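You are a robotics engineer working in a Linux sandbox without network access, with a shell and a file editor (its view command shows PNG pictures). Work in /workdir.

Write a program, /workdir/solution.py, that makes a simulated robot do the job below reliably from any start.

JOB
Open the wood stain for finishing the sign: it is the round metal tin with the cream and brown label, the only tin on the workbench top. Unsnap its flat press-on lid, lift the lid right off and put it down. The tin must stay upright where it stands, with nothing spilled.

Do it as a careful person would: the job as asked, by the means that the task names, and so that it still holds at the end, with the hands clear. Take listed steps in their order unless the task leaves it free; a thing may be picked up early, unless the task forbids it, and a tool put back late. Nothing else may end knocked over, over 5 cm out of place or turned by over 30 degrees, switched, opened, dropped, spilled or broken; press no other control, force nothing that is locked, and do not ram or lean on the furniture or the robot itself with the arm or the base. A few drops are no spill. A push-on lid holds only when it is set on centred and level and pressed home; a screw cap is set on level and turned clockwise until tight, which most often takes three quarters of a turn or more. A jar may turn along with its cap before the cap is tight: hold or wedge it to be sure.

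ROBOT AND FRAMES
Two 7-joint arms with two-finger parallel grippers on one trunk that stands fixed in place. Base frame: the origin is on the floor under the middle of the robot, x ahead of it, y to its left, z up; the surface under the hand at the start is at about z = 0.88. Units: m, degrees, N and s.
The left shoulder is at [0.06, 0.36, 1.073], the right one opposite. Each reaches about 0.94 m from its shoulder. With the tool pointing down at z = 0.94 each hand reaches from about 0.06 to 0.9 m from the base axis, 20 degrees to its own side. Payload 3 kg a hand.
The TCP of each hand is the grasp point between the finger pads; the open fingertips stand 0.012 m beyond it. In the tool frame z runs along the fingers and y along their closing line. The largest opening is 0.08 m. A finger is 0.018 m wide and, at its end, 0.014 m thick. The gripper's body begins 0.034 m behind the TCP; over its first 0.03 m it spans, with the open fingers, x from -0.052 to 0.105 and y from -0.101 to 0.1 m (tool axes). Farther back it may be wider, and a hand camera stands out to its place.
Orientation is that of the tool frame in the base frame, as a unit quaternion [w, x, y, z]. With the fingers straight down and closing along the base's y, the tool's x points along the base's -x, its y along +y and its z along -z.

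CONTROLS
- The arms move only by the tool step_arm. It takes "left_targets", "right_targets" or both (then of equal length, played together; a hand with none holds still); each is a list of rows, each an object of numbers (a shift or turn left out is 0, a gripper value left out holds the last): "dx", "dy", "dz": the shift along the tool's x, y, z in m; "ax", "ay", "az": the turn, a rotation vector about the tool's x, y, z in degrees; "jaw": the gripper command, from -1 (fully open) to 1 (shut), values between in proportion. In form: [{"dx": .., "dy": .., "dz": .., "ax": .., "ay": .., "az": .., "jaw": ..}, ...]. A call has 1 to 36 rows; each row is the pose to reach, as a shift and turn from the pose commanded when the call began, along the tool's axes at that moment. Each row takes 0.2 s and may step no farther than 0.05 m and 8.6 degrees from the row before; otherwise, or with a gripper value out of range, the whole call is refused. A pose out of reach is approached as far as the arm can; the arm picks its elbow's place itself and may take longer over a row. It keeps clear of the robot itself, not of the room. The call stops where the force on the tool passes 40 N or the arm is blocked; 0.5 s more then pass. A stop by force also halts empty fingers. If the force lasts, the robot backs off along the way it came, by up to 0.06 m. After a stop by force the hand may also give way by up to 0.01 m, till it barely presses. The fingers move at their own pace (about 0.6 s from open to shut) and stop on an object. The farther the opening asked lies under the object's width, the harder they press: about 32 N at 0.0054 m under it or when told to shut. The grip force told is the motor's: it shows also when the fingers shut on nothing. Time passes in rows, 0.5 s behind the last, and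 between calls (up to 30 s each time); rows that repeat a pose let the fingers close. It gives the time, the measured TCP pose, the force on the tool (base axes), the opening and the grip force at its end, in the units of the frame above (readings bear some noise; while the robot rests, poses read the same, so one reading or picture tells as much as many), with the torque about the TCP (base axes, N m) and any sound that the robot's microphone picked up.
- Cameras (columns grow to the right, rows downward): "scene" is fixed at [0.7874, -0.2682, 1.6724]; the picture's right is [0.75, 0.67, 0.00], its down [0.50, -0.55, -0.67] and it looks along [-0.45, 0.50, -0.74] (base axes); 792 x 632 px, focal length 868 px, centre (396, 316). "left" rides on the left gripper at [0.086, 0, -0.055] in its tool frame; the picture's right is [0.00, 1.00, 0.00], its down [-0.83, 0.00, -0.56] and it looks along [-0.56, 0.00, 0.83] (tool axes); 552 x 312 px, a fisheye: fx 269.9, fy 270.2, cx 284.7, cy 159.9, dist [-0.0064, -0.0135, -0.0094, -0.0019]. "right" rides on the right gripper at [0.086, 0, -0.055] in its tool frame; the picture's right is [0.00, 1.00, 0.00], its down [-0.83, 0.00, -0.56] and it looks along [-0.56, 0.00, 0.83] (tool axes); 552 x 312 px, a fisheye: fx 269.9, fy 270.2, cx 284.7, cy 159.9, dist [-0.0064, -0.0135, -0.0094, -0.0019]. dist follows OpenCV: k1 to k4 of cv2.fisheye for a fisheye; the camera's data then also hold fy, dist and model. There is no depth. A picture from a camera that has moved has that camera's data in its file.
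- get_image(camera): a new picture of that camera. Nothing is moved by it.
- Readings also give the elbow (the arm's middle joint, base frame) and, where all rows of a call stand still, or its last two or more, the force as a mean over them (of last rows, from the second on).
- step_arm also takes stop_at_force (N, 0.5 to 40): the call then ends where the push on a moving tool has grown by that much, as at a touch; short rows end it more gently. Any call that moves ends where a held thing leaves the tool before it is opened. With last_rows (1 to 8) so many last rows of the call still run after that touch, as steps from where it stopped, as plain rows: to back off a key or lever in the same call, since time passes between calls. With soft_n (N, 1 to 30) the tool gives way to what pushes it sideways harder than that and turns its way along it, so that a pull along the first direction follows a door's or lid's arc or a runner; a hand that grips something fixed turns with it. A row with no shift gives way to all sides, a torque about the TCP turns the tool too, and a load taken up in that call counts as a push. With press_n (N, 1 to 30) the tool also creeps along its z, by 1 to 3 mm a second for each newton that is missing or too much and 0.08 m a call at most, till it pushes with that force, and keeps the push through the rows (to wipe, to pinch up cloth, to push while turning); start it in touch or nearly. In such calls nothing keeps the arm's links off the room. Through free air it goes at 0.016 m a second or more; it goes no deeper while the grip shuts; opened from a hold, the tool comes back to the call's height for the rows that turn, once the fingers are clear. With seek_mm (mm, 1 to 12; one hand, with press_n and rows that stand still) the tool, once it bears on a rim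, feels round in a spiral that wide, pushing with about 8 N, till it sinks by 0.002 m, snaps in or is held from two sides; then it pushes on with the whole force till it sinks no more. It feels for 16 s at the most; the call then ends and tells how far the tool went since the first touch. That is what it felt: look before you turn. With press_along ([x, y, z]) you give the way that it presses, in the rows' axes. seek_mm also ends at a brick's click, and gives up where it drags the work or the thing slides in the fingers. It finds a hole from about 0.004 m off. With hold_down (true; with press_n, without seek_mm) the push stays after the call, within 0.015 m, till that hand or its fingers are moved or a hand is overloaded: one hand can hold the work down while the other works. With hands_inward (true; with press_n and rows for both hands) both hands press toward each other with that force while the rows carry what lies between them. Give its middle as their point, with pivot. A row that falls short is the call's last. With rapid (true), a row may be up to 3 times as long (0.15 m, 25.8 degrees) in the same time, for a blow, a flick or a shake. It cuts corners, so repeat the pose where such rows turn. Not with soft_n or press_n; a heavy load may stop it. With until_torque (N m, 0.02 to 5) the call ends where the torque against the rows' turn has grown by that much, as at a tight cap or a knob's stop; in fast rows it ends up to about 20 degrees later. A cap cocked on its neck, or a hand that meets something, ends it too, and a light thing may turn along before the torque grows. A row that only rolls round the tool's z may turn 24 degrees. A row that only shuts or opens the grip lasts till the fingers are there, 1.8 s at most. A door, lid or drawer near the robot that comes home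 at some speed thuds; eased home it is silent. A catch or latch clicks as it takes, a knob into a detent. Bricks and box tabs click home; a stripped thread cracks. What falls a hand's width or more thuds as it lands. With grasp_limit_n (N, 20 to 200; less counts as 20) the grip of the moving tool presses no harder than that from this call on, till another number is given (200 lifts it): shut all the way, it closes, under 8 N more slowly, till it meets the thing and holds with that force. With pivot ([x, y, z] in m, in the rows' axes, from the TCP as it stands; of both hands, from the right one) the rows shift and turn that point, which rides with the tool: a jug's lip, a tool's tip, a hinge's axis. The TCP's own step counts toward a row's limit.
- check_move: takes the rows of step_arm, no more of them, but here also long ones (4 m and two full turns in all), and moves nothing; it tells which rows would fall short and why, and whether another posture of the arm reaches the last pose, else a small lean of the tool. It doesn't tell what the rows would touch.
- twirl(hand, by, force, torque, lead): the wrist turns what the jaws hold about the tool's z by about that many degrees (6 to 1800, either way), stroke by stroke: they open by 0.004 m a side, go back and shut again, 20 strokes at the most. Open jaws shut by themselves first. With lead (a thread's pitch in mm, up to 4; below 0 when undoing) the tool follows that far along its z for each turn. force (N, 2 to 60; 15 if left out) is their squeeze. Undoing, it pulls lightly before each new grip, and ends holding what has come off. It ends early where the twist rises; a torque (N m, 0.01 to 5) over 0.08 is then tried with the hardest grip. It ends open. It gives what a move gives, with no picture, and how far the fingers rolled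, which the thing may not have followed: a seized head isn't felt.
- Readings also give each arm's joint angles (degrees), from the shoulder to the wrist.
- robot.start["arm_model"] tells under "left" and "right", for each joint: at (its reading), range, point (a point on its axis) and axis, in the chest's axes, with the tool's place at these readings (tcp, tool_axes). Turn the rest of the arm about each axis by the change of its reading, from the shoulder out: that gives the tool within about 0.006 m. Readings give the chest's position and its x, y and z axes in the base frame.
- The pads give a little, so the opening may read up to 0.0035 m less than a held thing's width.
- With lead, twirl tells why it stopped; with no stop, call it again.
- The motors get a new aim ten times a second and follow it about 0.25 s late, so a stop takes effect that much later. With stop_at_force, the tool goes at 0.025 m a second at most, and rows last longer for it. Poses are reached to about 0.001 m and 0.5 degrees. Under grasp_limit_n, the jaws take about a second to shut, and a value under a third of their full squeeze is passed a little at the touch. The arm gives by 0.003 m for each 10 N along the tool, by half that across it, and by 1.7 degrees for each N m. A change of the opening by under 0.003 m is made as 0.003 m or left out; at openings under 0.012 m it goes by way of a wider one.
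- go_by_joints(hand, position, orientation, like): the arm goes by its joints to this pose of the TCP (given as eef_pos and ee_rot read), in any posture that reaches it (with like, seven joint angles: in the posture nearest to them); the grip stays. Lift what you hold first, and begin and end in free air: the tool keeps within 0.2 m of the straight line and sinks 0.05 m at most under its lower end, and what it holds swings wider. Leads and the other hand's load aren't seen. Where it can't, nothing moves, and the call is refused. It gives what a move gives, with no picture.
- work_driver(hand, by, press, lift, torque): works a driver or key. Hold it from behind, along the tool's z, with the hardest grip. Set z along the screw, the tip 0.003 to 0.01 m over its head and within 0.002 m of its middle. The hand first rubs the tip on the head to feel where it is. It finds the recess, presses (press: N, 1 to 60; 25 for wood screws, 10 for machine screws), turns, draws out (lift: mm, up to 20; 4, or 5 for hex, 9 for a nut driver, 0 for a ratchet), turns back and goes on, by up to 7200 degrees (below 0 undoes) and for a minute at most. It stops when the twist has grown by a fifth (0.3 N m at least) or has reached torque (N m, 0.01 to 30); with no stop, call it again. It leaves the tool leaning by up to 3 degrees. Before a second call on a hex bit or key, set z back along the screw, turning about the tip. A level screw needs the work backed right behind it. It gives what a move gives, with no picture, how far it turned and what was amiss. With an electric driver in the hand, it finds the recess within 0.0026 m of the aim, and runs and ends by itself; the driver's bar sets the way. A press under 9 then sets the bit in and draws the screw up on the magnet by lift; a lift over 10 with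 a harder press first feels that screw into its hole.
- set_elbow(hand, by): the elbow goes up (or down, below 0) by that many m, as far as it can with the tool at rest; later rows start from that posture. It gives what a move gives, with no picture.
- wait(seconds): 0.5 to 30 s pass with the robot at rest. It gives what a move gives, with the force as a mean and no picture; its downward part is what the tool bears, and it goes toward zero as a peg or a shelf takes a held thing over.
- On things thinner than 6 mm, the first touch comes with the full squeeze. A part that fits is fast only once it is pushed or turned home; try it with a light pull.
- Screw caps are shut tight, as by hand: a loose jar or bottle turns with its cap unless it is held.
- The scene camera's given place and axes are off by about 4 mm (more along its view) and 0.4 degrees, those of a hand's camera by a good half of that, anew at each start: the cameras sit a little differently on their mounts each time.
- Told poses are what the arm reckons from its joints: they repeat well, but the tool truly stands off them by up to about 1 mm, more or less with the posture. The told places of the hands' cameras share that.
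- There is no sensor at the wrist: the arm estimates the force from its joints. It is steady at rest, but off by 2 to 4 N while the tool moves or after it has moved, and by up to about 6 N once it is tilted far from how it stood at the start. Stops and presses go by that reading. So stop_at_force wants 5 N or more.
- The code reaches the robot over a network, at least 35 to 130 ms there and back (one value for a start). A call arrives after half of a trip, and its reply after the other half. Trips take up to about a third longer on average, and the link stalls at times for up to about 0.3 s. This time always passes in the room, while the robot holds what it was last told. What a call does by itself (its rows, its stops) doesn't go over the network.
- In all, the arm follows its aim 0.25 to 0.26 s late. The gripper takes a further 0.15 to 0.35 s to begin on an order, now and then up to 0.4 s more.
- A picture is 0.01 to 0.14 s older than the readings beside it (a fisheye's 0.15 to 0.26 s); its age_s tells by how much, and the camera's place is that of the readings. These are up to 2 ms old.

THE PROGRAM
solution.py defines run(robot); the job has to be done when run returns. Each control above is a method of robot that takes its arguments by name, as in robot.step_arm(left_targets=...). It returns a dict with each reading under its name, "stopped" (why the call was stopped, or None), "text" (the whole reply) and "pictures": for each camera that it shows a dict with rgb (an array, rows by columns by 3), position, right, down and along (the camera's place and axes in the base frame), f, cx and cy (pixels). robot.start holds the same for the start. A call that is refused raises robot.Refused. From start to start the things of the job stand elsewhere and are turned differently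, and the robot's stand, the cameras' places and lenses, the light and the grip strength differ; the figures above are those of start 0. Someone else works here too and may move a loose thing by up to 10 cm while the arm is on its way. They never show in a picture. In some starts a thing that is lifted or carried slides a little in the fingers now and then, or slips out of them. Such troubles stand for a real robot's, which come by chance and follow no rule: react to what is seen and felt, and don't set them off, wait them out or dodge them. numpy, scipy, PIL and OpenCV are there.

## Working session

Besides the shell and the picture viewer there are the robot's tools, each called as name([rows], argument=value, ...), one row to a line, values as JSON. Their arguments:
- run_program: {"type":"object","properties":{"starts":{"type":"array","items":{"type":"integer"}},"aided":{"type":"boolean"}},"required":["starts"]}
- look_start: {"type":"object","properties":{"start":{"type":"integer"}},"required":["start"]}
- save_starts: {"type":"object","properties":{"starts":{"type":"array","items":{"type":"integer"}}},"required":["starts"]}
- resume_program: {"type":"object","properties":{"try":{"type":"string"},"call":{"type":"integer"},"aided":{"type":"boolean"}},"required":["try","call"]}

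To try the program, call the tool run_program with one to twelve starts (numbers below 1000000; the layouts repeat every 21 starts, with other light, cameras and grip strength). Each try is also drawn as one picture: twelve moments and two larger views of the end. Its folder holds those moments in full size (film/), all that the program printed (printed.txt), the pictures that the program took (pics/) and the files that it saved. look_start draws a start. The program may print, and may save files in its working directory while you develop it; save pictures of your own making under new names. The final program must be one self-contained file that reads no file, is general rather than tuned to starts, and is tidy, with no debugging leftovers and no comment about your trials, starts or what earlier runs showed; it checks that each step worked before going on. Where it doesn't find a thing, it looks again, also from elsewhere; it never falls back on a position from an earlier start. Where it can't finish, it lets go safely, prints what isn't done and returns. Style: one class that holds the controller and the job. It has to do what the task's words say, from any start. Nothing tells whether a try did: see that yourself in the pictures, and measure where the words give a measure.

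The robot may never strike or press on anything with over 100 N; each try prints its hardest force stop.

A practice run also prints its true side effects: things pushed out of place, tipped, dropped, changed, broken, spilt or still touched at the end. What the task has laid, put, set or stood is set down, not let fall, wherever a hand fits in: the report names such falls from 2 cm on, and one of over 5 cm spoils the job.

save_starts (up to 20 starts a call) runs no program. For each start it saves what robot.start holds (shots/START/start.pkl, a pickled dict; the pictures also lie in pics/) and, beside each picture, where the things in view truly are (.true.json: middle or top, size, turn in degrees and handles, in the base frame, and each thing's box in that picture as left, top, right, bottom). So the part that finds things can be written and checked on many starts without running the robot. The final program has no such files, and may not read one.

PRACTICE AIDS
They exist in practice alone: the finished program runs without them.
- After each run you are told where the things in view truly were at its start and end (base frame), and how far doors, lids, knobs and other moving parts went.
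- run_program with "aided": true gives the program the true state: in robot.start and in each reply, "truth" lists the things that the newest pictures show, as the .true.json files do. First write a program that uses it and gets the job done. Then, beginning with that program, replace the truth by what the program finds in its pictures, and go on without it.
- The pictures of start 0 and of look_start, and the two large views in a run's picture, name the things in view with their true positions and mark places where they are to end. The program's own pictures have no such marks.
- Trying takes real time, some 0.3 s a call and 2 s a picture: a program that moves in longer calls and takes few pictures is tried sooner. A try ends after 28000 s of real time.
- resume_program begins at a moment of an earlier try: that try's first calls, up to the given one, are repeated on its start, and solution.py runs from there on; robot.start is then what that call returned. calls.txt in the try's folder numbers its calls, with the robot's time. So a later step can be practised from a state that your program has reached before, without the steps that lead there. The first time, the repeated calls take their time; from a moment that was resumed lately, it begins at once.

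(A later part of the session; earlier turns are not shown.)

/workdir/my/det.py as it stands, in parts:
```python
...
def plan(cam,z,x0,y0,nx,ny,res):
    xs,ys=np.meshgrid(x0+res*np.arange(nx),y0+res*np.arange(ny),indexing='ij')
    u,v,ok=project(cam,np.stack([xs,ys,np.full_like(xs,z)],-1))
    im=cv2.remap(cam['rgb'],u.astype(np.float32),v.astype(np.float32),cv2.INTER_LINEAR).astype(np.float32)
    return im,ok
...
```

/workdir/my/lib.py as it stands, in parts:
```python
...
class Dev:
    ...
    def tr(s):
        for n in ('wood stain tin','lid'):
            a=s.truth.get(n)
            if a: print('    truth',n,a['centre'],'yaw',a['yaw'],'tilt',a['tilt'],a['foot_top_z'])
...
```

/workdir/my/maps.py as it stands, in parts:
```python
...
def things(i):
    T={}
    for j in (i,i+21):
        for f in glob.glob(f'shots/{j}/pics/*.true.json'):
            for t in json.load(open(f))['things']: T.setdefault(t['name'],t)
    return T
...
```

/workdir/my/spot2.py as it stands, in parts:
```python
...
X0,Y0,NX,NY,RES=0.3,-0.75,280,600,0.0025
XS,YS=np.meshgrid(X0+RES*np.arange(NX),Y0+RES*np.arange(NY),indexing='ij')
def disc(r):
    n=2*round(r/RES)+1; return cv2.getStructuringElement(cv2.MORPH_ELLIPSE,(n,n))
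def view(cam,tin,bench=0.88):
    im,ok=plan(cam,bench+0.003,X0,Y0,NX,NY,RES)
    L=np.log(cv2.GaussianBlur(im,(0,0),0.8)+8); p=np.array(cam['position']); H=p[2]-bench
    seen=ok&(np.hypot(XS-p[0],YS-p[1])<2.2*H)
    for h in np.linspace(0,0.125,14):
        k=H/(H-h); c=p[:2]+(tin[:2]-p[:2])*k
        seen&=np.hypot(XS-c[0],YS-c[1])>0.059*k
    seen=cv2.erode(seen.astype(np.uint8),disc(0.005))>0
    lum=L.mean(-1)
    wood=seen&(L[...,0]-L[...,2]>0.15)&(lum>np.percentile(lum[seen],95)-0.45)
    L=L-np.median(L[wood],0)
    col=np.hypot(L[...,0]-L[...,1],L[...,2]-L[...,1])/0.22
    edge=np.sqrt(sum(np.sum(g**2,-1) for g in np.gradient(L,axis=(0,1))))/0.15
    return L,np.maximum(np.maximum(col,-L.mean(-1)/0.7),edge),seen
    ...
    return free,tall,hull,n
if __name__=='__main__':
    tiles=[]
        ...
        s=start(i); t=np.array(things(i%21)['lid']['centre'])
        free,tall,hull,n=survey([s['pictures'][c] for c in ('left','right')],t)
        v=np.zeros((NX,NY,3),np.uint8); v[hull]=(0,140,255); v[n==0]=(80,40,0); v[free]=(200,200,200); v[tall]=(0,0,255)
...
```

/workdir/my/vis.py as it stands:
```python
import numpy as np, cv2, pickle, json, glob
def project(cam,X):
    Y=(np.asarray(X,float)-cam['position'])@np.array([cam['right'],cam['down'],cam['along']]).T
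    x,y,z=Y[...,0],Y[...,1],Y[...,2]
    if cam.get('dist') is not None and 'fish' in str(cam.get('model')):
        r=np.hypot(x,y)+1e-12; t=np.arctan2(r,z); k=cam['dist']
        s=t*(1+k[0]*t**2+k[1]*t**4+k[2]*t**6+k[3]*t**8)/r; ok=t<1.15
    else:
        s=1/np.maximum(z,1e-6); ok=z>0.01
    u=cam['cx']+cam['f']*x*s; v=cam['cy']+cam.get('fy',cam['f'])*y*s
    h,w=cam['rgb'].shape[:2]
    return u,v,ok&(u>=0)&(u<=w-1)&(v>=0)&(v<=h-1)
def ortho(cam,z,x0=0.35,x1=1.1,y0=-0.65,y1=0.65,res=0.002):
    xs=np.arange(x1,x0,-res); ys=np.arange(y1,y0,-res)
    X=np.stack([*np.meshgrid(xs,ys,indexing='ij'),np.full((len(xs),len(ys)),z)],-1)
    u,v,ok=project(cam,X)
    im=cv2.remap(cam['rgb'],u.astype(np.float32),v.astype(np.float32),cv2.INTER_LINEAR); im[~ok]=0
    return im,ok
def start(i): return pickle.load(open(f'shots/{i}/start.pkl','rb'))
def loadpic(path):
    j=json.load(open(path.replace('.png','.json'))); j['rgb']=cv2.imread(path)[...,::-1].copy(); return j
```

View /workdir/my/a.png

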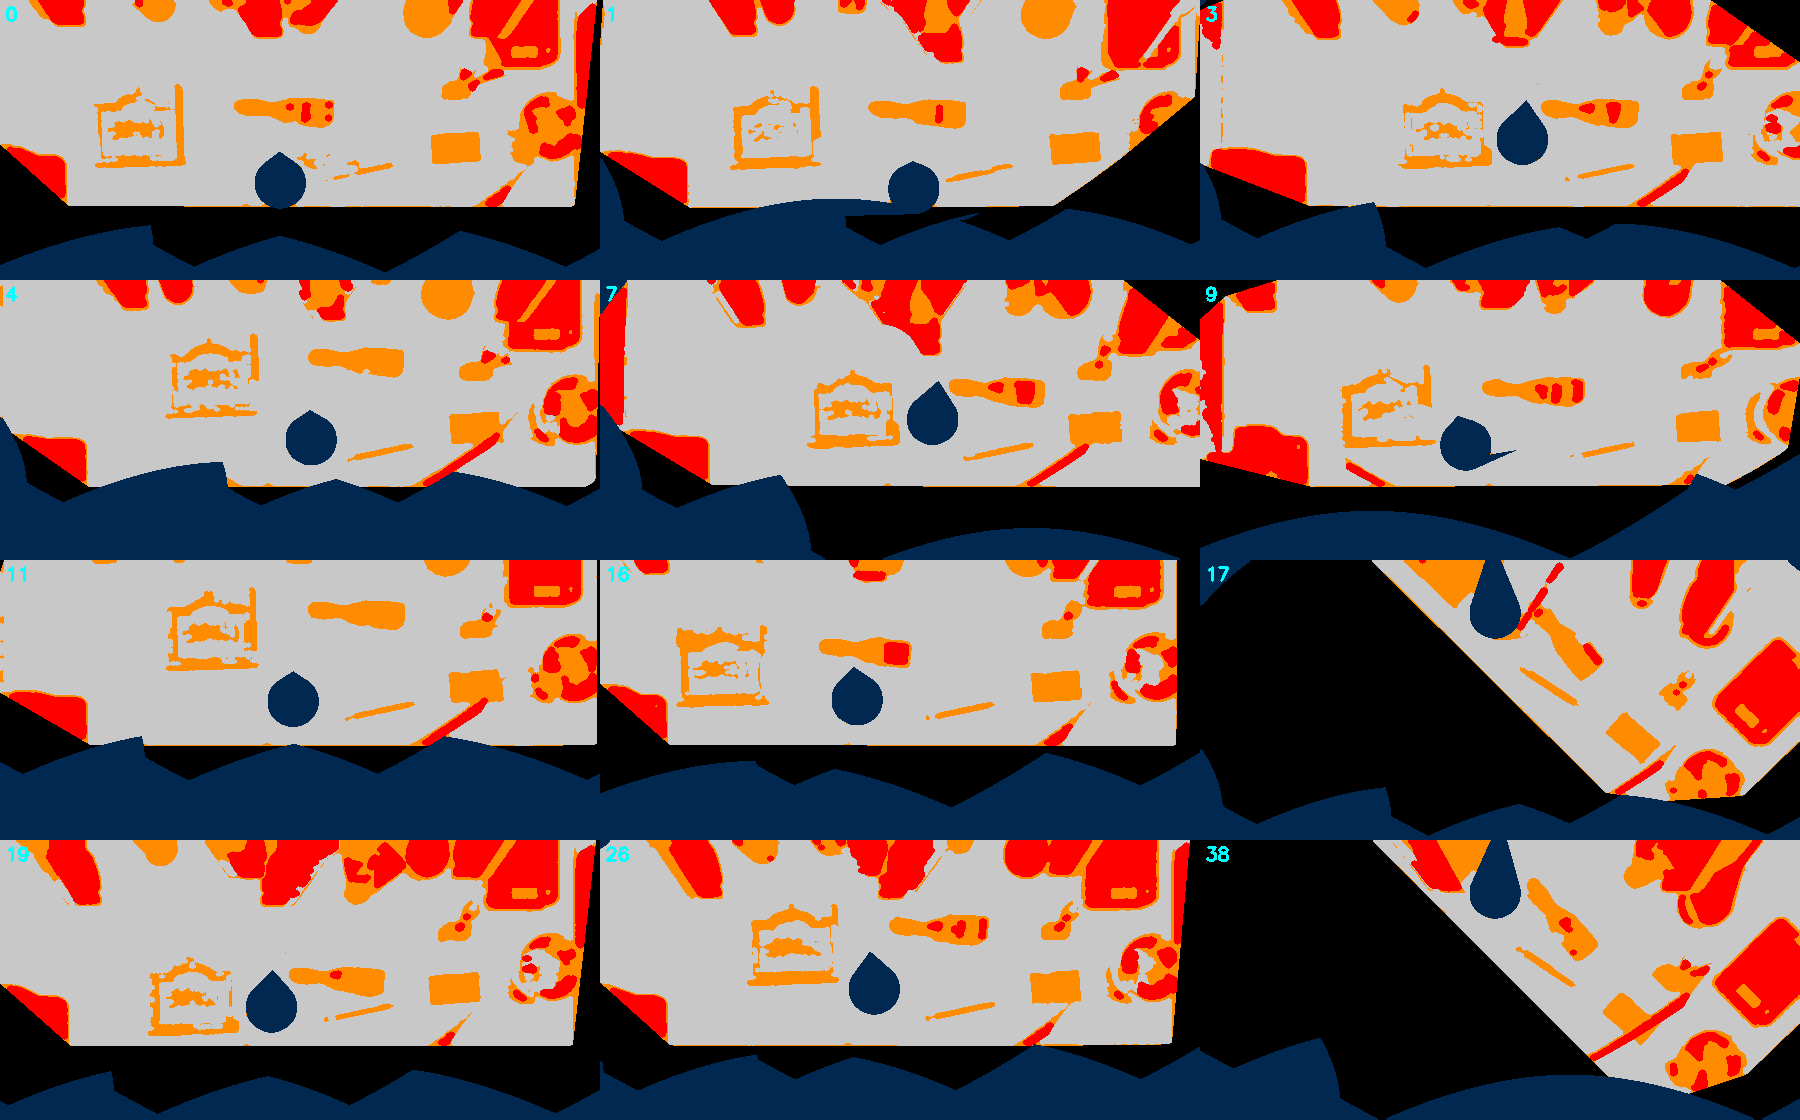

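```bash
cd /workdir; sed -i 's/ok=t<1.15/ok=t<1.0/' my/vis.py; cat > my/spot3.py <<'EOF'
import sys; sys.path.insert(0,'my')
from spot2 import *
def survey(cams,tin):
    V=[view(c,tin) for c in cams]
    seen=V[0][2]|V[1][2]
    C=np.max([v[1]*v[2] for v in V],0)
    busy=cv2.morphologyEx((~seen|(C>1)).astype(np.uint8),cv2.MORPH_CLOSE,disc(0.005))
    _,lab=cv2.connectedComponents(1-busy,connectivity=4)
    like=(busy==0)&(C<0.5)
    free=lab==np.argmax(np.bincount(lab[like]))
    hull=cv2.fillConvexPoly(np.zeros(free.shape,np.uint8),cv2.convexHull(cv2.findNonZero(free.astype(np.uint8))),1)>0
    both=V[0][2]&V[1][2]
    dark=np.max([-v[0].min(-1)*v[2] for v in V],0)>0.5
    diff=np.abs(V[0][0]-V[1][0]).max(-1)>0.4
    tall=dark&(diff|~both)&hull
    tall=cv2.morphologyEx(tall.astype(np.uint8),cv2.MORPH_OPEN,disc(0.005))>0
    return free,tall,hull,seen
def gap(mask): return cv2.distanceTransform((~mask).astype(np.uint8),cv2.DIST_L2,5)*RES
def at(M,P):
    i=np.clip(np.round((P[...,0]-X0)/RES).astype(int),0,NX-1); j=np.clip(np.round((P[...,1]-Y0)/RES).astype(int),0,NY-1); return M[i,j]
BODY=np.array([(s*r,t) for s in (1,-1) for r in np.linspace(0.02,0.125,5) for t in np.linspace(-0.1,0.1,9)])
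CAM=np.array([(s*r,t) for s in (1,-1) for r in (0.145,0.17,0.19) for t in (-0.035,0,0.035)])
HAND=np.vstack([BODY,CAM])
TABS=np.array([(s*0.075,t) for s in (1,-1) for t in (-0.014,0.014)])
def wrist(P,u,sg):
    a=np.radians(75); zt=np.array([*(-u*np.cos(a)),-np.sin(a)])
    tcp=np.column_stack([P+u*0.06,np.full(len(P),0.9)]); v=np.array([0.06,0.36*sg,1.073])-(tcp-0.21*zt)
    ax=v@zt; return np.hypot(ax,np.linalg.norm(v-ax[:,None]*zt,axis=1)-0.088)
def spots(free,tall,tin):
    room=gap(~free); head=gap(tall); out=[]
    m=room>0.057; m[1::2]=False; m[:,1::2]=False
    P=np.stack([XS[m],YS[m]],-1)
    for axis in range(-45,46,15):
        b=np.radians(axis); B=np.array([[-np.sin(b),np.cos(b)],[np.cos(b),np.sin(b)]])
        H=P[:,None]+HAND@B
        tinc=np.linalg.norm(H-tin[:2],axis=-1).min(1)-0.053
        tallc=at(head,H).min(1)
        tab=at(room,P[:,None]+TABS@B).min(1)
        reach=np.maximum(wrist(P,B[0],1),wrist(P,-B[0],-1))
        ok=(tinc>0.025)&(reach<0.70)&(tab>0.003)
        cost=np.maximum(0.072-room[m],0)/0.005+np.maximum(0.035-tallc,0)/0.008+np.maximum(0.045-tinc,0)/0.015+np.maximum(0.012-tab,0)/0.008+np.maximum(reach-0.62,0)/0.05+abs(axis)/60+np.linalg.norm(P-tin[:2],axis=1)/0.3
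        out+=[(c,p,axis,B) for c,p in zip(cost[ok],P[ok])]
    return sorted(out,key=lambda s:s[0])
def boxdist(t,Q):
    a=np.radians(t.get('yaw',0)); R=np.array([[np.cos(a),-np.sin(a)],[np.sin(a),np.cos(a)]])
    q=np.abs((Q-t['centre'][:2])@R)-np.array(t['size'][:2])/2
    return np.linalg.norm(np.maximum(q,0),axis=-1).min()
if __name__=='__main__':
    tiles=[]
    for i in map(int,sys.argv[1:]):
        s=start(i); T=things(i%21); t=np.array(T['lid']['centre']); t0=time.time()
        free,tall,hull,seen=survey([s['pictures'][c] for c in ('left','right')],t)
        S=spots(free,tall,t)
        v=np.zeros((NX,NY,3),np.uint8); v[hull]=(0,140,255); v[~seen]=(80,40,0); v[free]=(200,200,200); v[tall]=(0,0,255)
        px=lambda p:(int((p[1]-Y0)/RES),int((p[0]-X0)/RES))
        if S:
            c,p,axis,B=S[0]; cv2.circle(v,px(p),int(0.052/RES),(0,160,0),1)
            for q in p+HAND@B: cv2.circle(v,px(q),1,(255,0,0),-1)
            O={n:o for n,o in T.items() if 'size' in o and o['centre'][2]>0.87 and n not in('lid','wood stain tin')}
            dl=min((boxdist(o,p[None])-0.052,n) for n,o in O.items()); dh=min([(boxdist(o,p+HAND@B),n) for n,o in O.items() if o['size'][2]>0.02]+[(9,'')])
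            print(i,'cost %.1f'%c,p.round(3),axis,'lid %.0f %s'%(dl[0]*1000,dl[1][:8]),'hand %.0f %s'%(dh[0]*1000,dh[1][:8]),'%.1fs'%(time.time()-t0))
        else: print(i,'NONE')
        v=cv2.resize(v[::-1,::-1],None,fx=0.75,fy=0.75,interpolation=cv2.INTER_AREA); cv2.putText(v,str(i),(5,20),0,0.6,(255,255,0),2); tiles.append(v)
    while len(tiles)%4: tiles.append(tiles[0]*0)
    cv2.imwrite('my/a.png',np.vstack([np.hstack(tiles[k:k+4]) for k in range(0,len(tiles),4)]))
EOF
python3 my/spot3.py $(seq 0 20) 38 26 24
```

```text
0 cost 4.6 [ 0.67 -0.25] 15 lid 22 index ca hand 4 rubber s 0.3s
1 cost 4.2 [ 0.545 -0.34 ] 0 lid 6 index ca hand 37 steel pa 0.3s
2 NONE
3 cost 3.4 [0.615 0.32 ] -45 lid 15 double-s hand 500 paper cu 0.3s
4 cost 4.3 [0.595 0.285] -15 lid 16 double-s hand 286 glue bot 0.3s
5 cost 1.5 [0.555 0.285] -45 lid 34 double-s hand 531 rubber s 0.2s
6 cost 4.2 [ 0.545 -0.335] 15 lid 10 index ca hand 80 rubber s 0.3s
7 cost 2.9 [0.615 0.3  ] -45 lid 21 double-s hand 157 oil can 0.3s
8 cost 6.6 [ 0.66 -0.24] 45 lid 24 pencil hand 10 rubber s 0.3s
9 cost 6.9 [0.795 0.095] -15 lid -5 stirring hand 62 paper cu 0.3s
10 cost 8.4 [0.645 0.14 ] 45 lid 38 double-s hand 443 rubber s 0.2s
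11 cost 2.3 [0.645 0.27 ] -30 lid 30 double-s hand 538 rubber s 0.3s
12 cost 3.5 [0.61  0.345] -45 lid 14 double-s hand 161 oil can 0.3s
13 cost 9.2 [ 0.805 -0.005] 0 lid -47 stirring hand 214 rubber s 0.3s
14 cost 4.7 [ 0.595 -0.335] 15 lid 10 index ca hand 80 rubber s 0.2s
15 cost 3.2 [ 0.655 -0.275] 45 lid 22 pencil hand 25 rubber s 0.3s
16 cost 2.4 [ 0.71  -0.185] 45 lid 25 pencil hand 15 rubber s 0.3s
17 NONE
18 cost 4.8 [ 0.545 -0.385] 15 lid 10 index ca hand 46 steel pa 0.2s
19 cost 5.8 [ 0.545 -0.285] 15 lid 10 index ca hand 9000  0.3s
20 cost 7.0 [ 0.77  -0.085] 0 lid -9 stirring hand 0 paper cu 0.3s
38 cost 8.1 [ 0.655 -0.255] 45 lid 6 index ca hand 0 rubber s 0.2s
26 cost 1.5 [0.56 0.28] -45 lid 30 double-s hand 525 rubber s 0.3s
24 cost 3.3 [0.655 0.31 ] -30 lid 3 double-s hand 446 paper cu 0.3s
```

View /workdir/my/a.png

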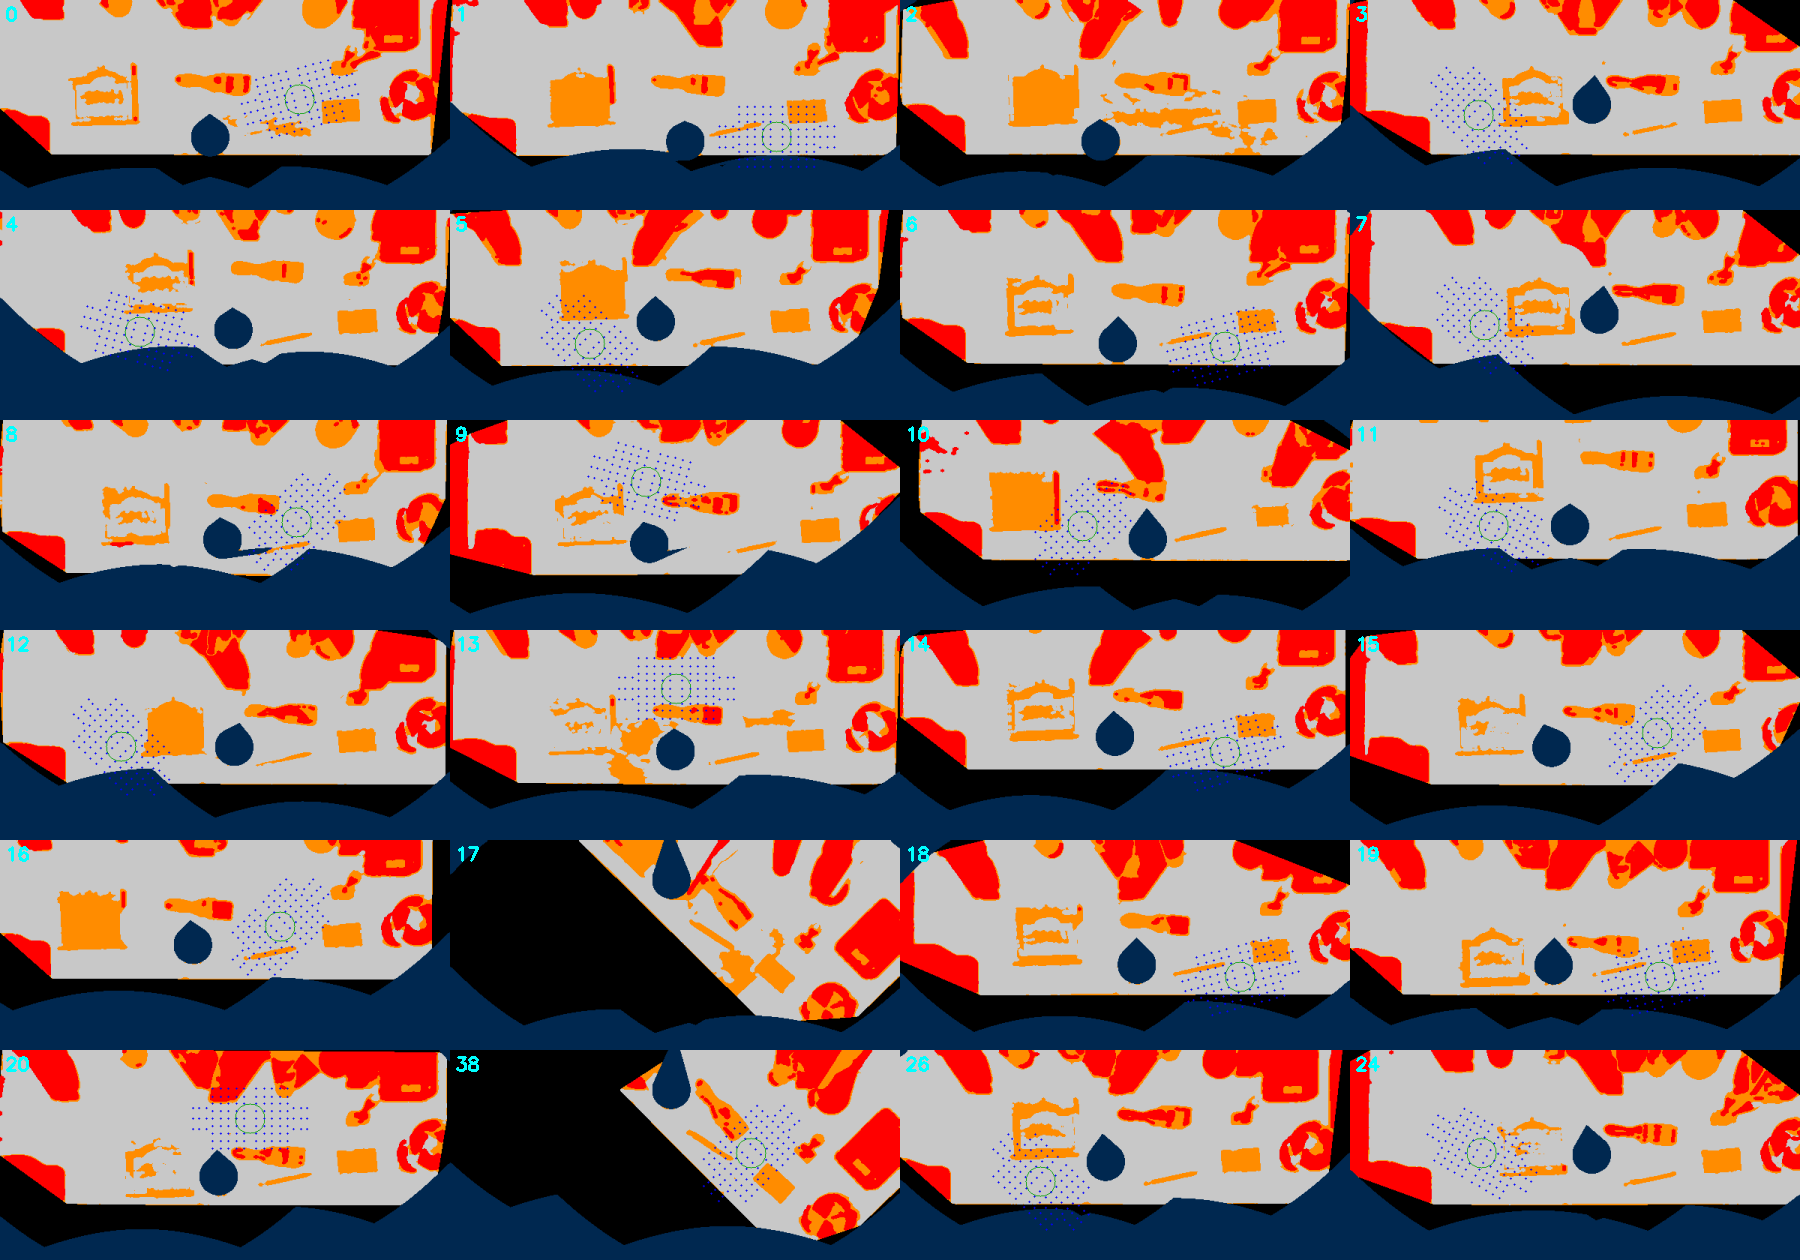

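```bash
cd /workdir; cat > my/spot4.py <<'EOF'
import sys; sys.path.insert(0,'my')
from spot3 import *
def truthmaps(i):
    T=things(i); card=T['index card']; a=np.radians(card['yaw']+86); f=np.array([np.cos(a),np.sin(a)]); l=np.array([-f[1],f[0]])
    Q=np.stack([XS,YS],-1); U=(Q-card['centre'][:2])@f; W=(Q-card['centre'][:2])@l
    def box(t):
        a=np.radians(t.get('yaw',0)); R=np.array([[np.cos(a),-np.sin(a)],[np.sin(a),np.cos(a)]])
        return (np.abs((Q-t['centre'][:2])@R)<=np.array(t['size'][:2])/2+0.001).all(-1)
    at_=lambda u,w:list(np.array(card['centre'][:2])+f*u+l*w)+[0.9]
    yaw=np.degrees(a)
    T.setdefault('rubber stamp',dict(centre=at_(0.14,0),size=[0.062,0.032,0.078],yaw=yaw-90))
    T.setdefault('steel parts dish',dict(centre=at_(0.03,-0.2),size=[0.15,0.146,0.042],yaw=yaw))
    T.setdefault('funnel',dict(centre=at_(0.35,0.07),size=[0.135,0.115,0.125],yaw=yaw))
    b=np.array(T['paint brush']['centre']); T.setdefault('stirring rod',dict(centre=list(b+[*(f*0.08),0]),size=[0.25,0.007,0.007],yaw=yaw-85))
    tall=(W>0.975)&(U<0.0)&(U>-0.3); busy=tall|(U<-0.15)
    for n,t in T.items():
        if 'size' in t and t['centre'][2]>0.87 and n!='lid':
            m=box(t) if n not in('wood stain tin','steel parts dish') else np.hypot(XS-t['centre'][0],YS-t['centre'][1])<t['size'][0]/2
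            busy|=m
            if t['size'][2]>0.02: tall|=m
    return ~busy,tall,np.array(T['lid']['centre'])
if __name__=='__main__':
  for i in range(21):
    free,tall,tin=truthmaps(i); room=gap(~free); head=gap(tall)
    m=room>0.057; m[1::2]=False; m[:,1::2]=False; P=np.stack([XS[m],YS[m]],-1); line=f'{i:2d} '
    for lim in (45,90):
      best=[]
      for axis in range(-lim,lim+1,15):
        b=np.radians(axis); B=np.array([[-np.sin(b),np.cos(b)],[np.cos(b),np.sin(b)]])
        hc=at(head,P[:,None]+HAND@B).min(1); tab=at(room,P[:,None]+TABS@B).min(1)
        reach=np.maximum(wrist(P,B[0],1),wrist(P,-B[0],-1))
        q=np.minimum(np.minimum(room[m]-0.052,hc*0.7),tab*2+0.005)-9*(reach>0.69)-abs(axis)*1e-5-P[:,0]*0.02
        for side in (1,-1):
            k=np.argmax(q-9*(side*(P[:,1]-tin[1])<0)); best.append((q[k]-9*(side*(P[k,1]-tin[1])<0),side,P[k],axis,room[m][k]-0.052,hc[k],reach[k]))
      for side in (1,-1):
        q,_,p,axis,r,h,re=max([b for b in best if b[1]==side],key=lambda b:b[0])
        line+=f'| ({p[0]:.2f},{p[1]:5.2f}) {axis:3d} lid {r*1000:2.0f} hand {h*1000:3.0f} ' if q>-1 else '| none '
    print(line)
EOF
python3 my/spot4.py
```

```text
 0 | (0.69, 0.21) -15 lid 11 hand  15 | (0.67,-0.18)   0 lid 35 hand  50 | (0.56, 0.22) -90 lid 15 hand  25 | (0.69,-0.17)  90 lid 49 hand  68 
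 1 | (0.65, 0.12)  45 lid 29 hand  40 | (0.67,-0.24)   0 lid 29 hand  35 | (0.65, 0.12)  45 lid 29 hand  40 | (0.70,-0.24)  75 lid 33 hand  41 
 2 | (0.70, 0.09) -15 lid 11 hand  15 | (0.62,-0.07) -45 lid 18 hand  23 | (0.70, 0.09) -15 lid 11 hand  15 | (0.67,-0.26)  60 lid 19 hand  30 
 3 | (0.63, 0.32) -45 lid 15 hand  21 | (0.54,-0.38)  15 lid  8 hand  66 | (0.57, 0.33) -75 lid 27 hand  36 | (0.54,-0.38)  15 lid  8 hand  66 
 4 | (0.57, 0.27)   0 lid 38 hand  57 | (0.54,-0.33)   0 lid  9 hand  65 | (0.57, 0.27)   0 lid 38 hand  57 | (0.68,-0.22)  90 lid 38 hand  45 
 5 | (0.56, 0.34)   0 lid 28 hand  45 | (0.66,-0.20) -15 lid 22 hand  32 | (0.56, 0.34)   0 lid 28 hand  45 | (0.66,-0.18)  60 lid 26 hand  44 
 6 | (0.77, 0.11) -30 lid 15 hand  18 | (0.66,-0.24)   0 lid 18 hand  40 | (0.77, 0.11) -30 lid 15 hand  18 | (0.67,-0.26)  60 lid 26 hand  33 
 7 | (0.65, 0.30) -45 lid 26 hand  40 | (0.54,-0.38)  15 lid  8 hand  66 | (0.58, 0.31) -75 lid 38 hand  54 | (0.54,-0.38)  15 lid  8 hand  66 
 8 | (0.54, 0.10)   0 lid  6 hand   0 | (0.70,-0.24)  45 lid 18 hand  27 | (0.54, 0.16) -60 lid  7 hand   5 | (0.67,-0.24)  60 lid 28 hand  35 Traceback (most recent call last):
  File "/workdir/my/spot4.py", line 24, in <module>
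    free,tall,tin=truthmaps(i); room=gap(~free); head=gap(tall)
                  ~~~~~~~~~^^^
  File "/workdir/my/spot4.py", line 4, in truthmaps
    T=things(i); card=T['index card']; a=np.radians(card['yaw']+86); f=np.array([np.cos(a),np.sin(a)]); l=np.array([-f[1],f[0]])
                      ~^^^^^^^^^^^^^^
KeyError: 'index card'
```

```bash
cd /workdir; python3 - <<'EOF'
s=open('my/spot4.py').read()
s=s.replace("T=things(i); card=T['index card'];","T=things(i); pc=T['pencil']['centre']; card=T.setdefault('index card',dict(centre=[pc[0]+0.06,pc[1]-0.24,0.881],size=[0.127,0.076,0.002],yaw=-86));").replace("range(21)","range(9,21)")
open('my/spot4.py','w').write(s)
EOF
python3 my/spot4.py
```

```text
 9 | (0.78, 0.10) -15 lid  6 hand  30 | (0.66,-0.26)  45 lid 28 hand  40 | (0.78, 0.10) -15 lid  6 hand  30 | (0.67,-0.27)  60 lid 36 hand  48 
10 | (0.62, 0.16)  45 lid 22 hand  32 | (0.67,-0.19)   0 lid  5 hand   0 | (0.64, 0.14) -90 lid 44 hand  60 | (0.67,-0.19)   0 lid  5 hand   0 
11 | (0.63, 0.29) -30 lid 45 hand  65 | (0.71,-0.21)  45 lid 29 hand  31 | (0.63, 0.29) -30 lid 45 hand  65 | (0.72,-0.23)  60 lid 31 hand  44 
12 | (0.55, 0.34) -45 lid 21 hand  32 | (0.54,-0.33)   0 lid  9 hand  65 | (0.56, 0.35) -60 lid 24 hand  37 | (0.54,-0.33)   0 lid  9 hand  65 
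13 | (0.54, 0.17) -45 lid  6 hand   9 | (0.66,-0.22)  45 lid 21 hand  24 | (0.54, 0.17) -45 lid  6 hand   9 | (0.67,-0.23)  75 lid 29 hand  45 
14 | (0.59, 0.13)   0 lid  6 hand   0 | (0.59,-0.33)  15 lid  9 hand  60 | (0.59, 0.13)   0 lid  6 hand   0 | (0.59,-0.33)  15 lid  9 hand  60 
15 | (0.78, 0.10) -15 lid  6 hand   9 | (0.66,-0.26)  45 lid 29 hand  40 | (0.78, 0.10) -15 lid  6 hand   9 | (0.67,-0.27)  60 lid 37 hand  48 
16 | (0.59, 0.29) -45 lid 11 hand  18 | (0.72,-0.15)  45 lid 37 hand  50 | (0.61, 0.27) -75 lid 14 hand  21 | (0.72,-0.16)  60 lid 41 hand  60 
17 | none | (0.57,-0.19) -30 lid  9 hand  60 | none | (0.57,-0.19) -30 lid  9 hand  60 
18 | (0.78, 0.08) -15 lid 13 hand  25 | (0.65,-0.27)  45 lid 17 hand  25 | (0.78, 0.08) -15 lid 13 hand  25 | (0.66,-0.28)  60 lid 25 hand  44 
19 | (0.79, 0.08) -15 lid 32 hand  46 | (0.79, 0.01)   0 lid 16 hand  62 | (0.79, 0.08) -15 lid 32 hand  46 | (0.79, 0.01)   0 lid 16 hand  62 
20 | (0.77, 0.07)   0 lid 26 hand  40 | (0.54,-0.33)   0 lid  9 hand  65 | (0.77, 0.07)   0 lid 26 hand  40 | (0.54,-0.33)   0 lid  9 hand  65 
```

```bash
cd /workdir; cat > my/spot5.py <<'EOF'
import sys; sys.path.insert(0,'my')
from spot4 import *
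def box(t,grow=0):
    Q=np.stack([XS,YS],-1); a=np.radians(t.get('yaw',0)); R=np.array([[np.cos(a),-np.sin(a)],[np.sin(a),np.cos(a)]])
    return (np.abs((Q-t['centre'][:2])@R)<=np.array(t['size'][:2])/2+grow).all(-1)
if __name__=='__main__':
  for i in list(range(0,40,2))+[13,17]:
    s=start(i); T=things(i%21); free,tall,tin=truthmaps(i%21); F=(gap(~free)>0.03)&(XS<0.8)&(abs(YS)<0.5); line=f'{i:2d} '
    for c in ('left','right'):
        L,C,seen=view(s['pictures'][c],tin)
        yel=L[...,1]-L[...,2]; red=L[...,0]-L[...,1]; lum=L.mean(-1)
        bh=cv2.morphologyEx(L[...,1],cv2.MORPH_BLACKHAT,disc(0.0125))
        f=F&seen; pc=lambda M,m,q: np.percentile(M[m],q) if m.sum()>30 else np.nan
        line+='| free yel %.2f %.2f red %.2f lum %.2f bh %.2f '%(pc(yel,f,1),pc(yel,f,99.8),pc(red,f,99.8),pc(lum,f,0.2),pc(bh,f,99.9))
        if c=='left' and 'double-sided sign' in T: line+='sign %.2f '%pc(yel,box(T['double-sided sign'],-0.01)&seen,20)
        if c=='right':
            m=box(T['pencil'],0.006)&seen; line+='pen red %.2f bh %.2f '%(pc(red,m,85),pc(bh,m,85))
            if 'index card' in T: line+='card %.2f'%pc(yel,box(T['index card'],-0.01)&seen,50)
    print(line)
EOF
python3 my/spot5.py
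```

```text
 0 | free yel -0.10 0.03 red 0.05 lum -0.16 bh 0.28 sign 0.16 | free yel -0.20 0.01 red 0.01 lum -0.05 bh 0.08 pen red -0.02 bh 0.18 card -0.24
 2 | free yel -0.11 -0.00 red 0.02 lum -0.17 bh 0.09 sign 0.12 | free yel -0.24 0.02 red 0.03 lum -0.18 bh 0.10 pen red 0.36 bh 0.59 card -0.29
 4 | free yel -0.11 0.01 red 0.02 lum -0.24 bh 0.11 sign 0.13 | free yel -0.05 0.02 red 0.02 lum -0.12 bh 0.10 pen red 0.41 bh 0.70 card -0.22
 6 | free yel -0.08 0.03 red 0.01 lum -0.20 bh 0.10 sign 0.15 | free yel -0.07 0.07 red 0.02 lum -0.31 bh 0.10 pen red 0.14 bh 0.36 card -0.21
 8 | free yel -0.09 0.02 red 0.01 lum -0.28 bh 0.10 sign 0.14 | free yel -0.06 0.07 red 0.03 lum -0.23 bh 0.11 pen red 0.34 bh 0.51 card -0.21
10 | free yel -0.05 0.05 red 0.02 lum -0.30 bh 0.11 sign 0.19 | free yel -0.06 0.04 red 0.02 lum -0.10 bh 0.10 pen red 0.23 bh 0.54 card -0.17
12 | free yel -0.10 -0.00 red 0.02 lum -0.35 bh 0.10 sign 0.12 | free yel -0.07 0.05 red 0.02 lum -0.33 bh 0.10 pen red 0.13 bh 0.33 card -0.24
14 | free yel -0.10 -0.01 red 0.01 lum -0.15 bh 0.11 sign 0.11 | free yel -0.06 0.05 red 0.02 lum -0.21 bh 0.12 pen red 0.34 bh 0.60 card -0.21
16 | free yel -0.06 0.02 red 0.01 lum -0.26 bh 0.10 sign 0.18 | free yel -0.05 0.03 red 0.02 lum -0.08 bh 0.12 pen red 0.37 bh 0.64 card -0.23
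18 | free yel -0.10 0.02 red 0.02 lum -0.21 bh 0.11 sign 0.12 | free yel -0.05 0.07 red 0.02 lum -0.26 bh 0.11 pen red 0.11 bh 0.26 card -0.21
20 | free yel -0.08 0.02 red 0.01 lum -0.18 bh 0.09 sign 0.12 | free yel -0.05 0.07 red 0.02 lum -0.25 bh 0.11 pen red 0.34 bh 0.59 card -0.22
22 | free yel -0.10 0.03 red 0.02 lum -0.21 bh 0.10 sign 0.15 | free yel -0.06 0.03 red 0.02 lum -0.07 bh 0.11 pen red 0.21 bh 0.42 card -0.25
24 | free yel -0.08 0.03 red 0.02 lum -0.23 bh 0.11 sign 0.14 | free yel -0.04 0.02 red 0.02 lum -0.07 bh 0.13 pen red 0.11 bh 0.30 card -0.22
26 | free yel -0.11 0.00 red 0.02 lum -0.28 bh 0.12 sign 0.12 | free yel -0.06 0.06 red 0.02 lum -0.23 bh 0.12 pen red 0.38 bh 0.70 card -0.22
28 | free yel -0.10 0.02 red 0.02 lum -0.22 bh 0.09 sign 0.12 | free yel -0.07 0.04 red 0.01 lum -0.19 bh 0.14 pen red 0.07 bh 0.33 card -0.24
30 | free yel -0.22 0.00 red 0.02 lum -1.81 bh 0.40 sign 0.11 | free yel -0.06 0.07 red 0.03 lum -0.25 bh 0.10 pen red 0.22 bh 0.46 
32 | free yel -0.10 -0.01 red 0.02 lum -0.17 bh 0.10 sign 0.12 | free yel -0.04 0.03 red 0.02 lum -0.08 bh 0.12 pen red 0.04 bh 0.23 card -0.23
34 | free yel -0.09 0.01 red 0.02 lum -0.30 bh 0.09 sign 0.14 | free yel -0.20 0.04 red 0.02 lum -0.36 bh 0.09 pen red 0.05 bh 0.23 card -0.27
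36 | free yel -0.09 0.03 red 0.02 lum -0.16 bh 0.09 sign 0.14 | free yel -0.06 0.07 red 0.02 lum -0.29 bh 0.10 pen red 0.34 bh 0.61 card -0.22
38 | free yel -0.12 0.01 red 0.04 lum -0.11 bh 0.07 | free yel -0.16 0.27 red 0.20 lum -0.52 bh 0.30 pen red 0.22 bh 0.44 card -0.26
13 | free yel -0.26 -0.00 red 0.03 lum -0.23 bh 0.07 sign 0.12 | free yel -0.07 0.04 red 0.01 lum -0.20 bh 0.09 pen red 0.33 bh 0.60 card -0.23
17 | free yel -0.22 0.00 red 0.04 lum -0.03 bh 0.04 | free yel -0.07 0.24 red 0.17 lum -0.43 bh 0.25 pen red 0.28 bh 0.53 card -0.24
```

```bash
cd /workdir; cat > my/spot6.py <<'EOF'
import sys; sys.path.insert(0,'my')
from spot4 import *
def view(cam,tin,bench=0.88):
    im,ok=plan(cam,bench+0.003,X0,Y0,NX,NY,RES)
    L=np.log(cv2.GaussianBlur(im,(0,0),0.8)+8); p=np.array(cam['position']); H=p[2]-bench
    seen=ok&(np.hypot(XS-p[0],YS-p[1])<2.2*H)
    for h in np.linspace(0,0.125,14):
        k=H/(H-h); c=p[:2]+(tin[:2]-p[:2])*k
        seen&=np.hypot(XS-c[0],YS-c[1])>0.062*k
    seen=cv2.erode(seen.astype(np.uint8),disc(0.005))>0
    lum=L.mean(-1)
    wood=seen&(L[...,0]-L[...,2]>0.15)&(lum>np.percentile(lum[seen],95)-0.45)
    L=L-np.median(L[wood],0)
    yel=cv2.GaussianBlur(L[...,1]-L[...,2],(0,0),1)
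    lines=cv2.morphologyEx(L[...,1],cv2.MORPH_BLACKHAT,disc(0.0125))
    marked=(yel>0.095)|(np.abs(L[...,0]-L[...,1])>0.12)|(lines>0.18)|(L.mean(-1)<-0.55)
    return L,marked&seen,(yel<-0.14)|~seen,seen
def survey(cams,tin):
    L,marked,pale,seen=map(np.array,zip(*[view(c,tin) for c in cams]))
    busy=cv2.morphologyEx((marked.any(0)|pale.all(0)).astype(np.uint8),cv2.MORPH_CLOSE,disc(0.005))
    _,lab=cv2.connectedComponents(1-busy,connectivity=4)
    like=(busy==0)&(seen&(np.abs(L).max(-1)<0.15)).any(0)
    free=lab==np.argmax(np.bincount(lab[like]))
    hull=cv2.fillConvexPoly(np.zeros(free.shape,np.uint8),cv2.convexHull(cv2.findNonZero(free.astype(np.uint8))),1)>0
    dark=(seen&(L.min(-1)<-0.5)).any(0)
    diff=(np.abs(L[0]-L[1]).max(-1)>0.35)|~seen.all(0)
    tall=cv2.morphologyEx((dark&diff&hull).astype(np.uint8),cv2.MORPH_OPEN,disc(0.0075))
    tall=(cv2.dilate(tall,disc(0.035))>0)&dark&hull
    return free,tall,hull,seen.any(0)
def spots(free,tall,tin):
    room=gap(~free); head=gap(tall); out=[]
    m=room>0.048; m[1::2]=False; m[:,1::2]=False
    P=np.stack([XS[m],YS[m]],-1)
    for axis in range(-60,61,15):
        b=np.radians(axis); B=np.array([[-np.sin(b),np.cos(b)],[np.cos(b),np.sin(b)]])
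        H=P[:,None]+HAND@B
        tinc=np.linalg.norm(H-tin[:2],axis=-1).min(1)-0.053
        tallc=at(head,H).min(1)
        tab=at(room,P[:,None]+TABS@B).min(1)
        reach=np.maximum(wrist(P,B[0],1),wrist(P,-B[0],-1))
        ok=(tinc>0.025)&(reach<0.70)
        sh=lambda v,want:np.maximum(1-v/want,0)**2
        cost=4*sh(room[m]-0.052,0.025)+10*sh(tallc,0.035)+8*sh(tinc,0.05)+2*sh(tab,0.012)+(axis/60)**2+(np.maximum(P[:,0]-0.6,0)/0.07)**2+np.linalg.norm(P-tin[:2],axis=1)/0.3
        out+=[(c,p,axis,B) for c,p in zip(cost[ok],P[ok])]
    return sorted(out,key=lambda s:s[0])
if __name__=='__main__':
    tiles=[]
    for i in map(int,sys.argv[1:]):
        s=start(i); tf,tt,t=truthmaps(i%21)
        free,tall,hull,seen=survey([s['pictures'][c] for c in ('left','right')],t)
        S=spots(free,tall,t)
        v=np.zeros((NX,NY,3),np.uint8); v[hull]=(0,140,255); v[~seen]=(80,40,0); v[free]=(200,200,200); v[tall]=(0,0,255)
        px=lambda p:(int((p[1]-Y0)/RES),int((p[0]-X0)/RES))
        if S:
            c,p,axis,B=S[0]; cv2.circle(v,px(p),int(0.052/RES),(0,160,0),1)
            for q in p+HAND@B: cv2.circle(v,px(q),1,(255,0,0),-1)
            print(i,'c%.1f'%c,p.round(3),axis,'lid %.0f'%(at(gap(~tf),p)*1000-52),'hand %.0f'%(at(gap(tt),p+HAND@B).min()*1000),end=' | ' if i%2==0 else '\n')
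        else: print(i,'NONE')
        v=cv2.resize(v[::-1,::-1],None,fx=0.6,fy=0.6,interpolation=cv2.INTER_AREA); cv2.putText(v,str(i),(5,20),0,0.6,(255,255,0),2); tiles.append(v)
    while len(tiles)%5: tiles.append(tiles[0]*0)
    cv2.imwrite('my/a.png',np.vstack([np.hstack(tiles[k:k+5]) for k in range(0,len(tiles),5)]))
EOF
python3 my/spot6.py $(seq 0 39)
```

```text
0 c5.6 [ 0.675 -0.21 ] 60 lid 35 hand 22 | 1 c7.5 [ 0.535 -0.36 ] 45 lid 3 hand 48
2 c8.1 [0.53 0.32] -30 lid -2 hand 31 | 3 c2.0 [0.63 0.33] -45 lid 25 hand 15
4 c3.0 [0.595 0.305] 0 lid 15 hand 42 | 5 c0.9 [0.555 0.315] -15 lid 23 hand 52
6 c8.7 [ 0.67 -0.29] 60 lid 27 hand 15 | 7 c2.0 [0.62  0.315] -45 lid 36 hand 14
8 c4.0 [ 0.655 -0.305] 60 lid 15 hand 0 | 9 c6.9 [0.53 0.28] -60 lid 0 hand 44
10 c11.6 [0.585 0.205] 15 lid 3 hand 37 | 11 c1.5 [0.64 0.31] -15 lid 33 hand 35
12 c3.3 [0.6  0.35] -30 lid 20 hand 30 | 13 c7.7 [0.535 0.335] -45 lid -1 hand 42
14 c7.3 [0.58 0.32] 0 lid -2 hand 28 | 15 c3.1 [ 0.665 -0.295] 60 lid 28 hand 35
16 c2.5 [ 0.595 -0.285] 0 lid 9 hand 65 | 17 c4.0 [ 0.55 -0.21] -30 lid 2 hand 38
18 c5.1 [0.53  0.265] 15 lid -2 hand 28 | 19 c11.8 [ 0.47  -0.435] 15 lid -52 hand 10
20 c12.1 [ 0.54  -0.335] 0 lid 8 hand 68 | 21 c3.0 [ 0.665 -0.21 ] 60 lid 25 hand 30
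22 c1.7 [ 0.665 -0.255] 0 lid 26 hand 30 | 23 c9.4 [ 0.665 -0.29 ] 60 lid 22 hand 11
24 c2.0 [0.625 0.325] -45 lid 20 hand 15 | 25 c1.0 [0.58  0.265] 0 lid 30 hand 53
26 c0.9 [0.56 0.32] -15 lid 28 hand 51 | 27 c22.5 [0.785 0.115] -15 lid 11 hand 50
28 c4.9 [0.63 0.31] -15 lid 30 hand 13 | 29 c4.9 [0.535 0.29 ] 15 lid 0 hand 50
30 c2.8 [ 0.545 -0.38 ] 15 lid 8 hand 65 | 31 c2.3 [0.61  0.155] -60 lid 28 hand 42
32 c6.3 [ 0.695 -0.25 ] 15 lid 7 hand 28 | 33 c2.1 [0.6   0.355] -45 lid 25 hand 22
34 c5.6 [0.53  0.255] -15 lid -2 hand 51 | 35 c5.6 [0.58 0.29] -15 lid -2 hand 49
36 c3.9 [ 0.545 -0.39 ] 15 lid 6 hand 55 | 37 c2.2 [ 0.59  -0.285] 0 lid 8 hand 68
38 NONE
39 c6.7 [ 0.56  -0.385] 30 lid 0 hand 48
```

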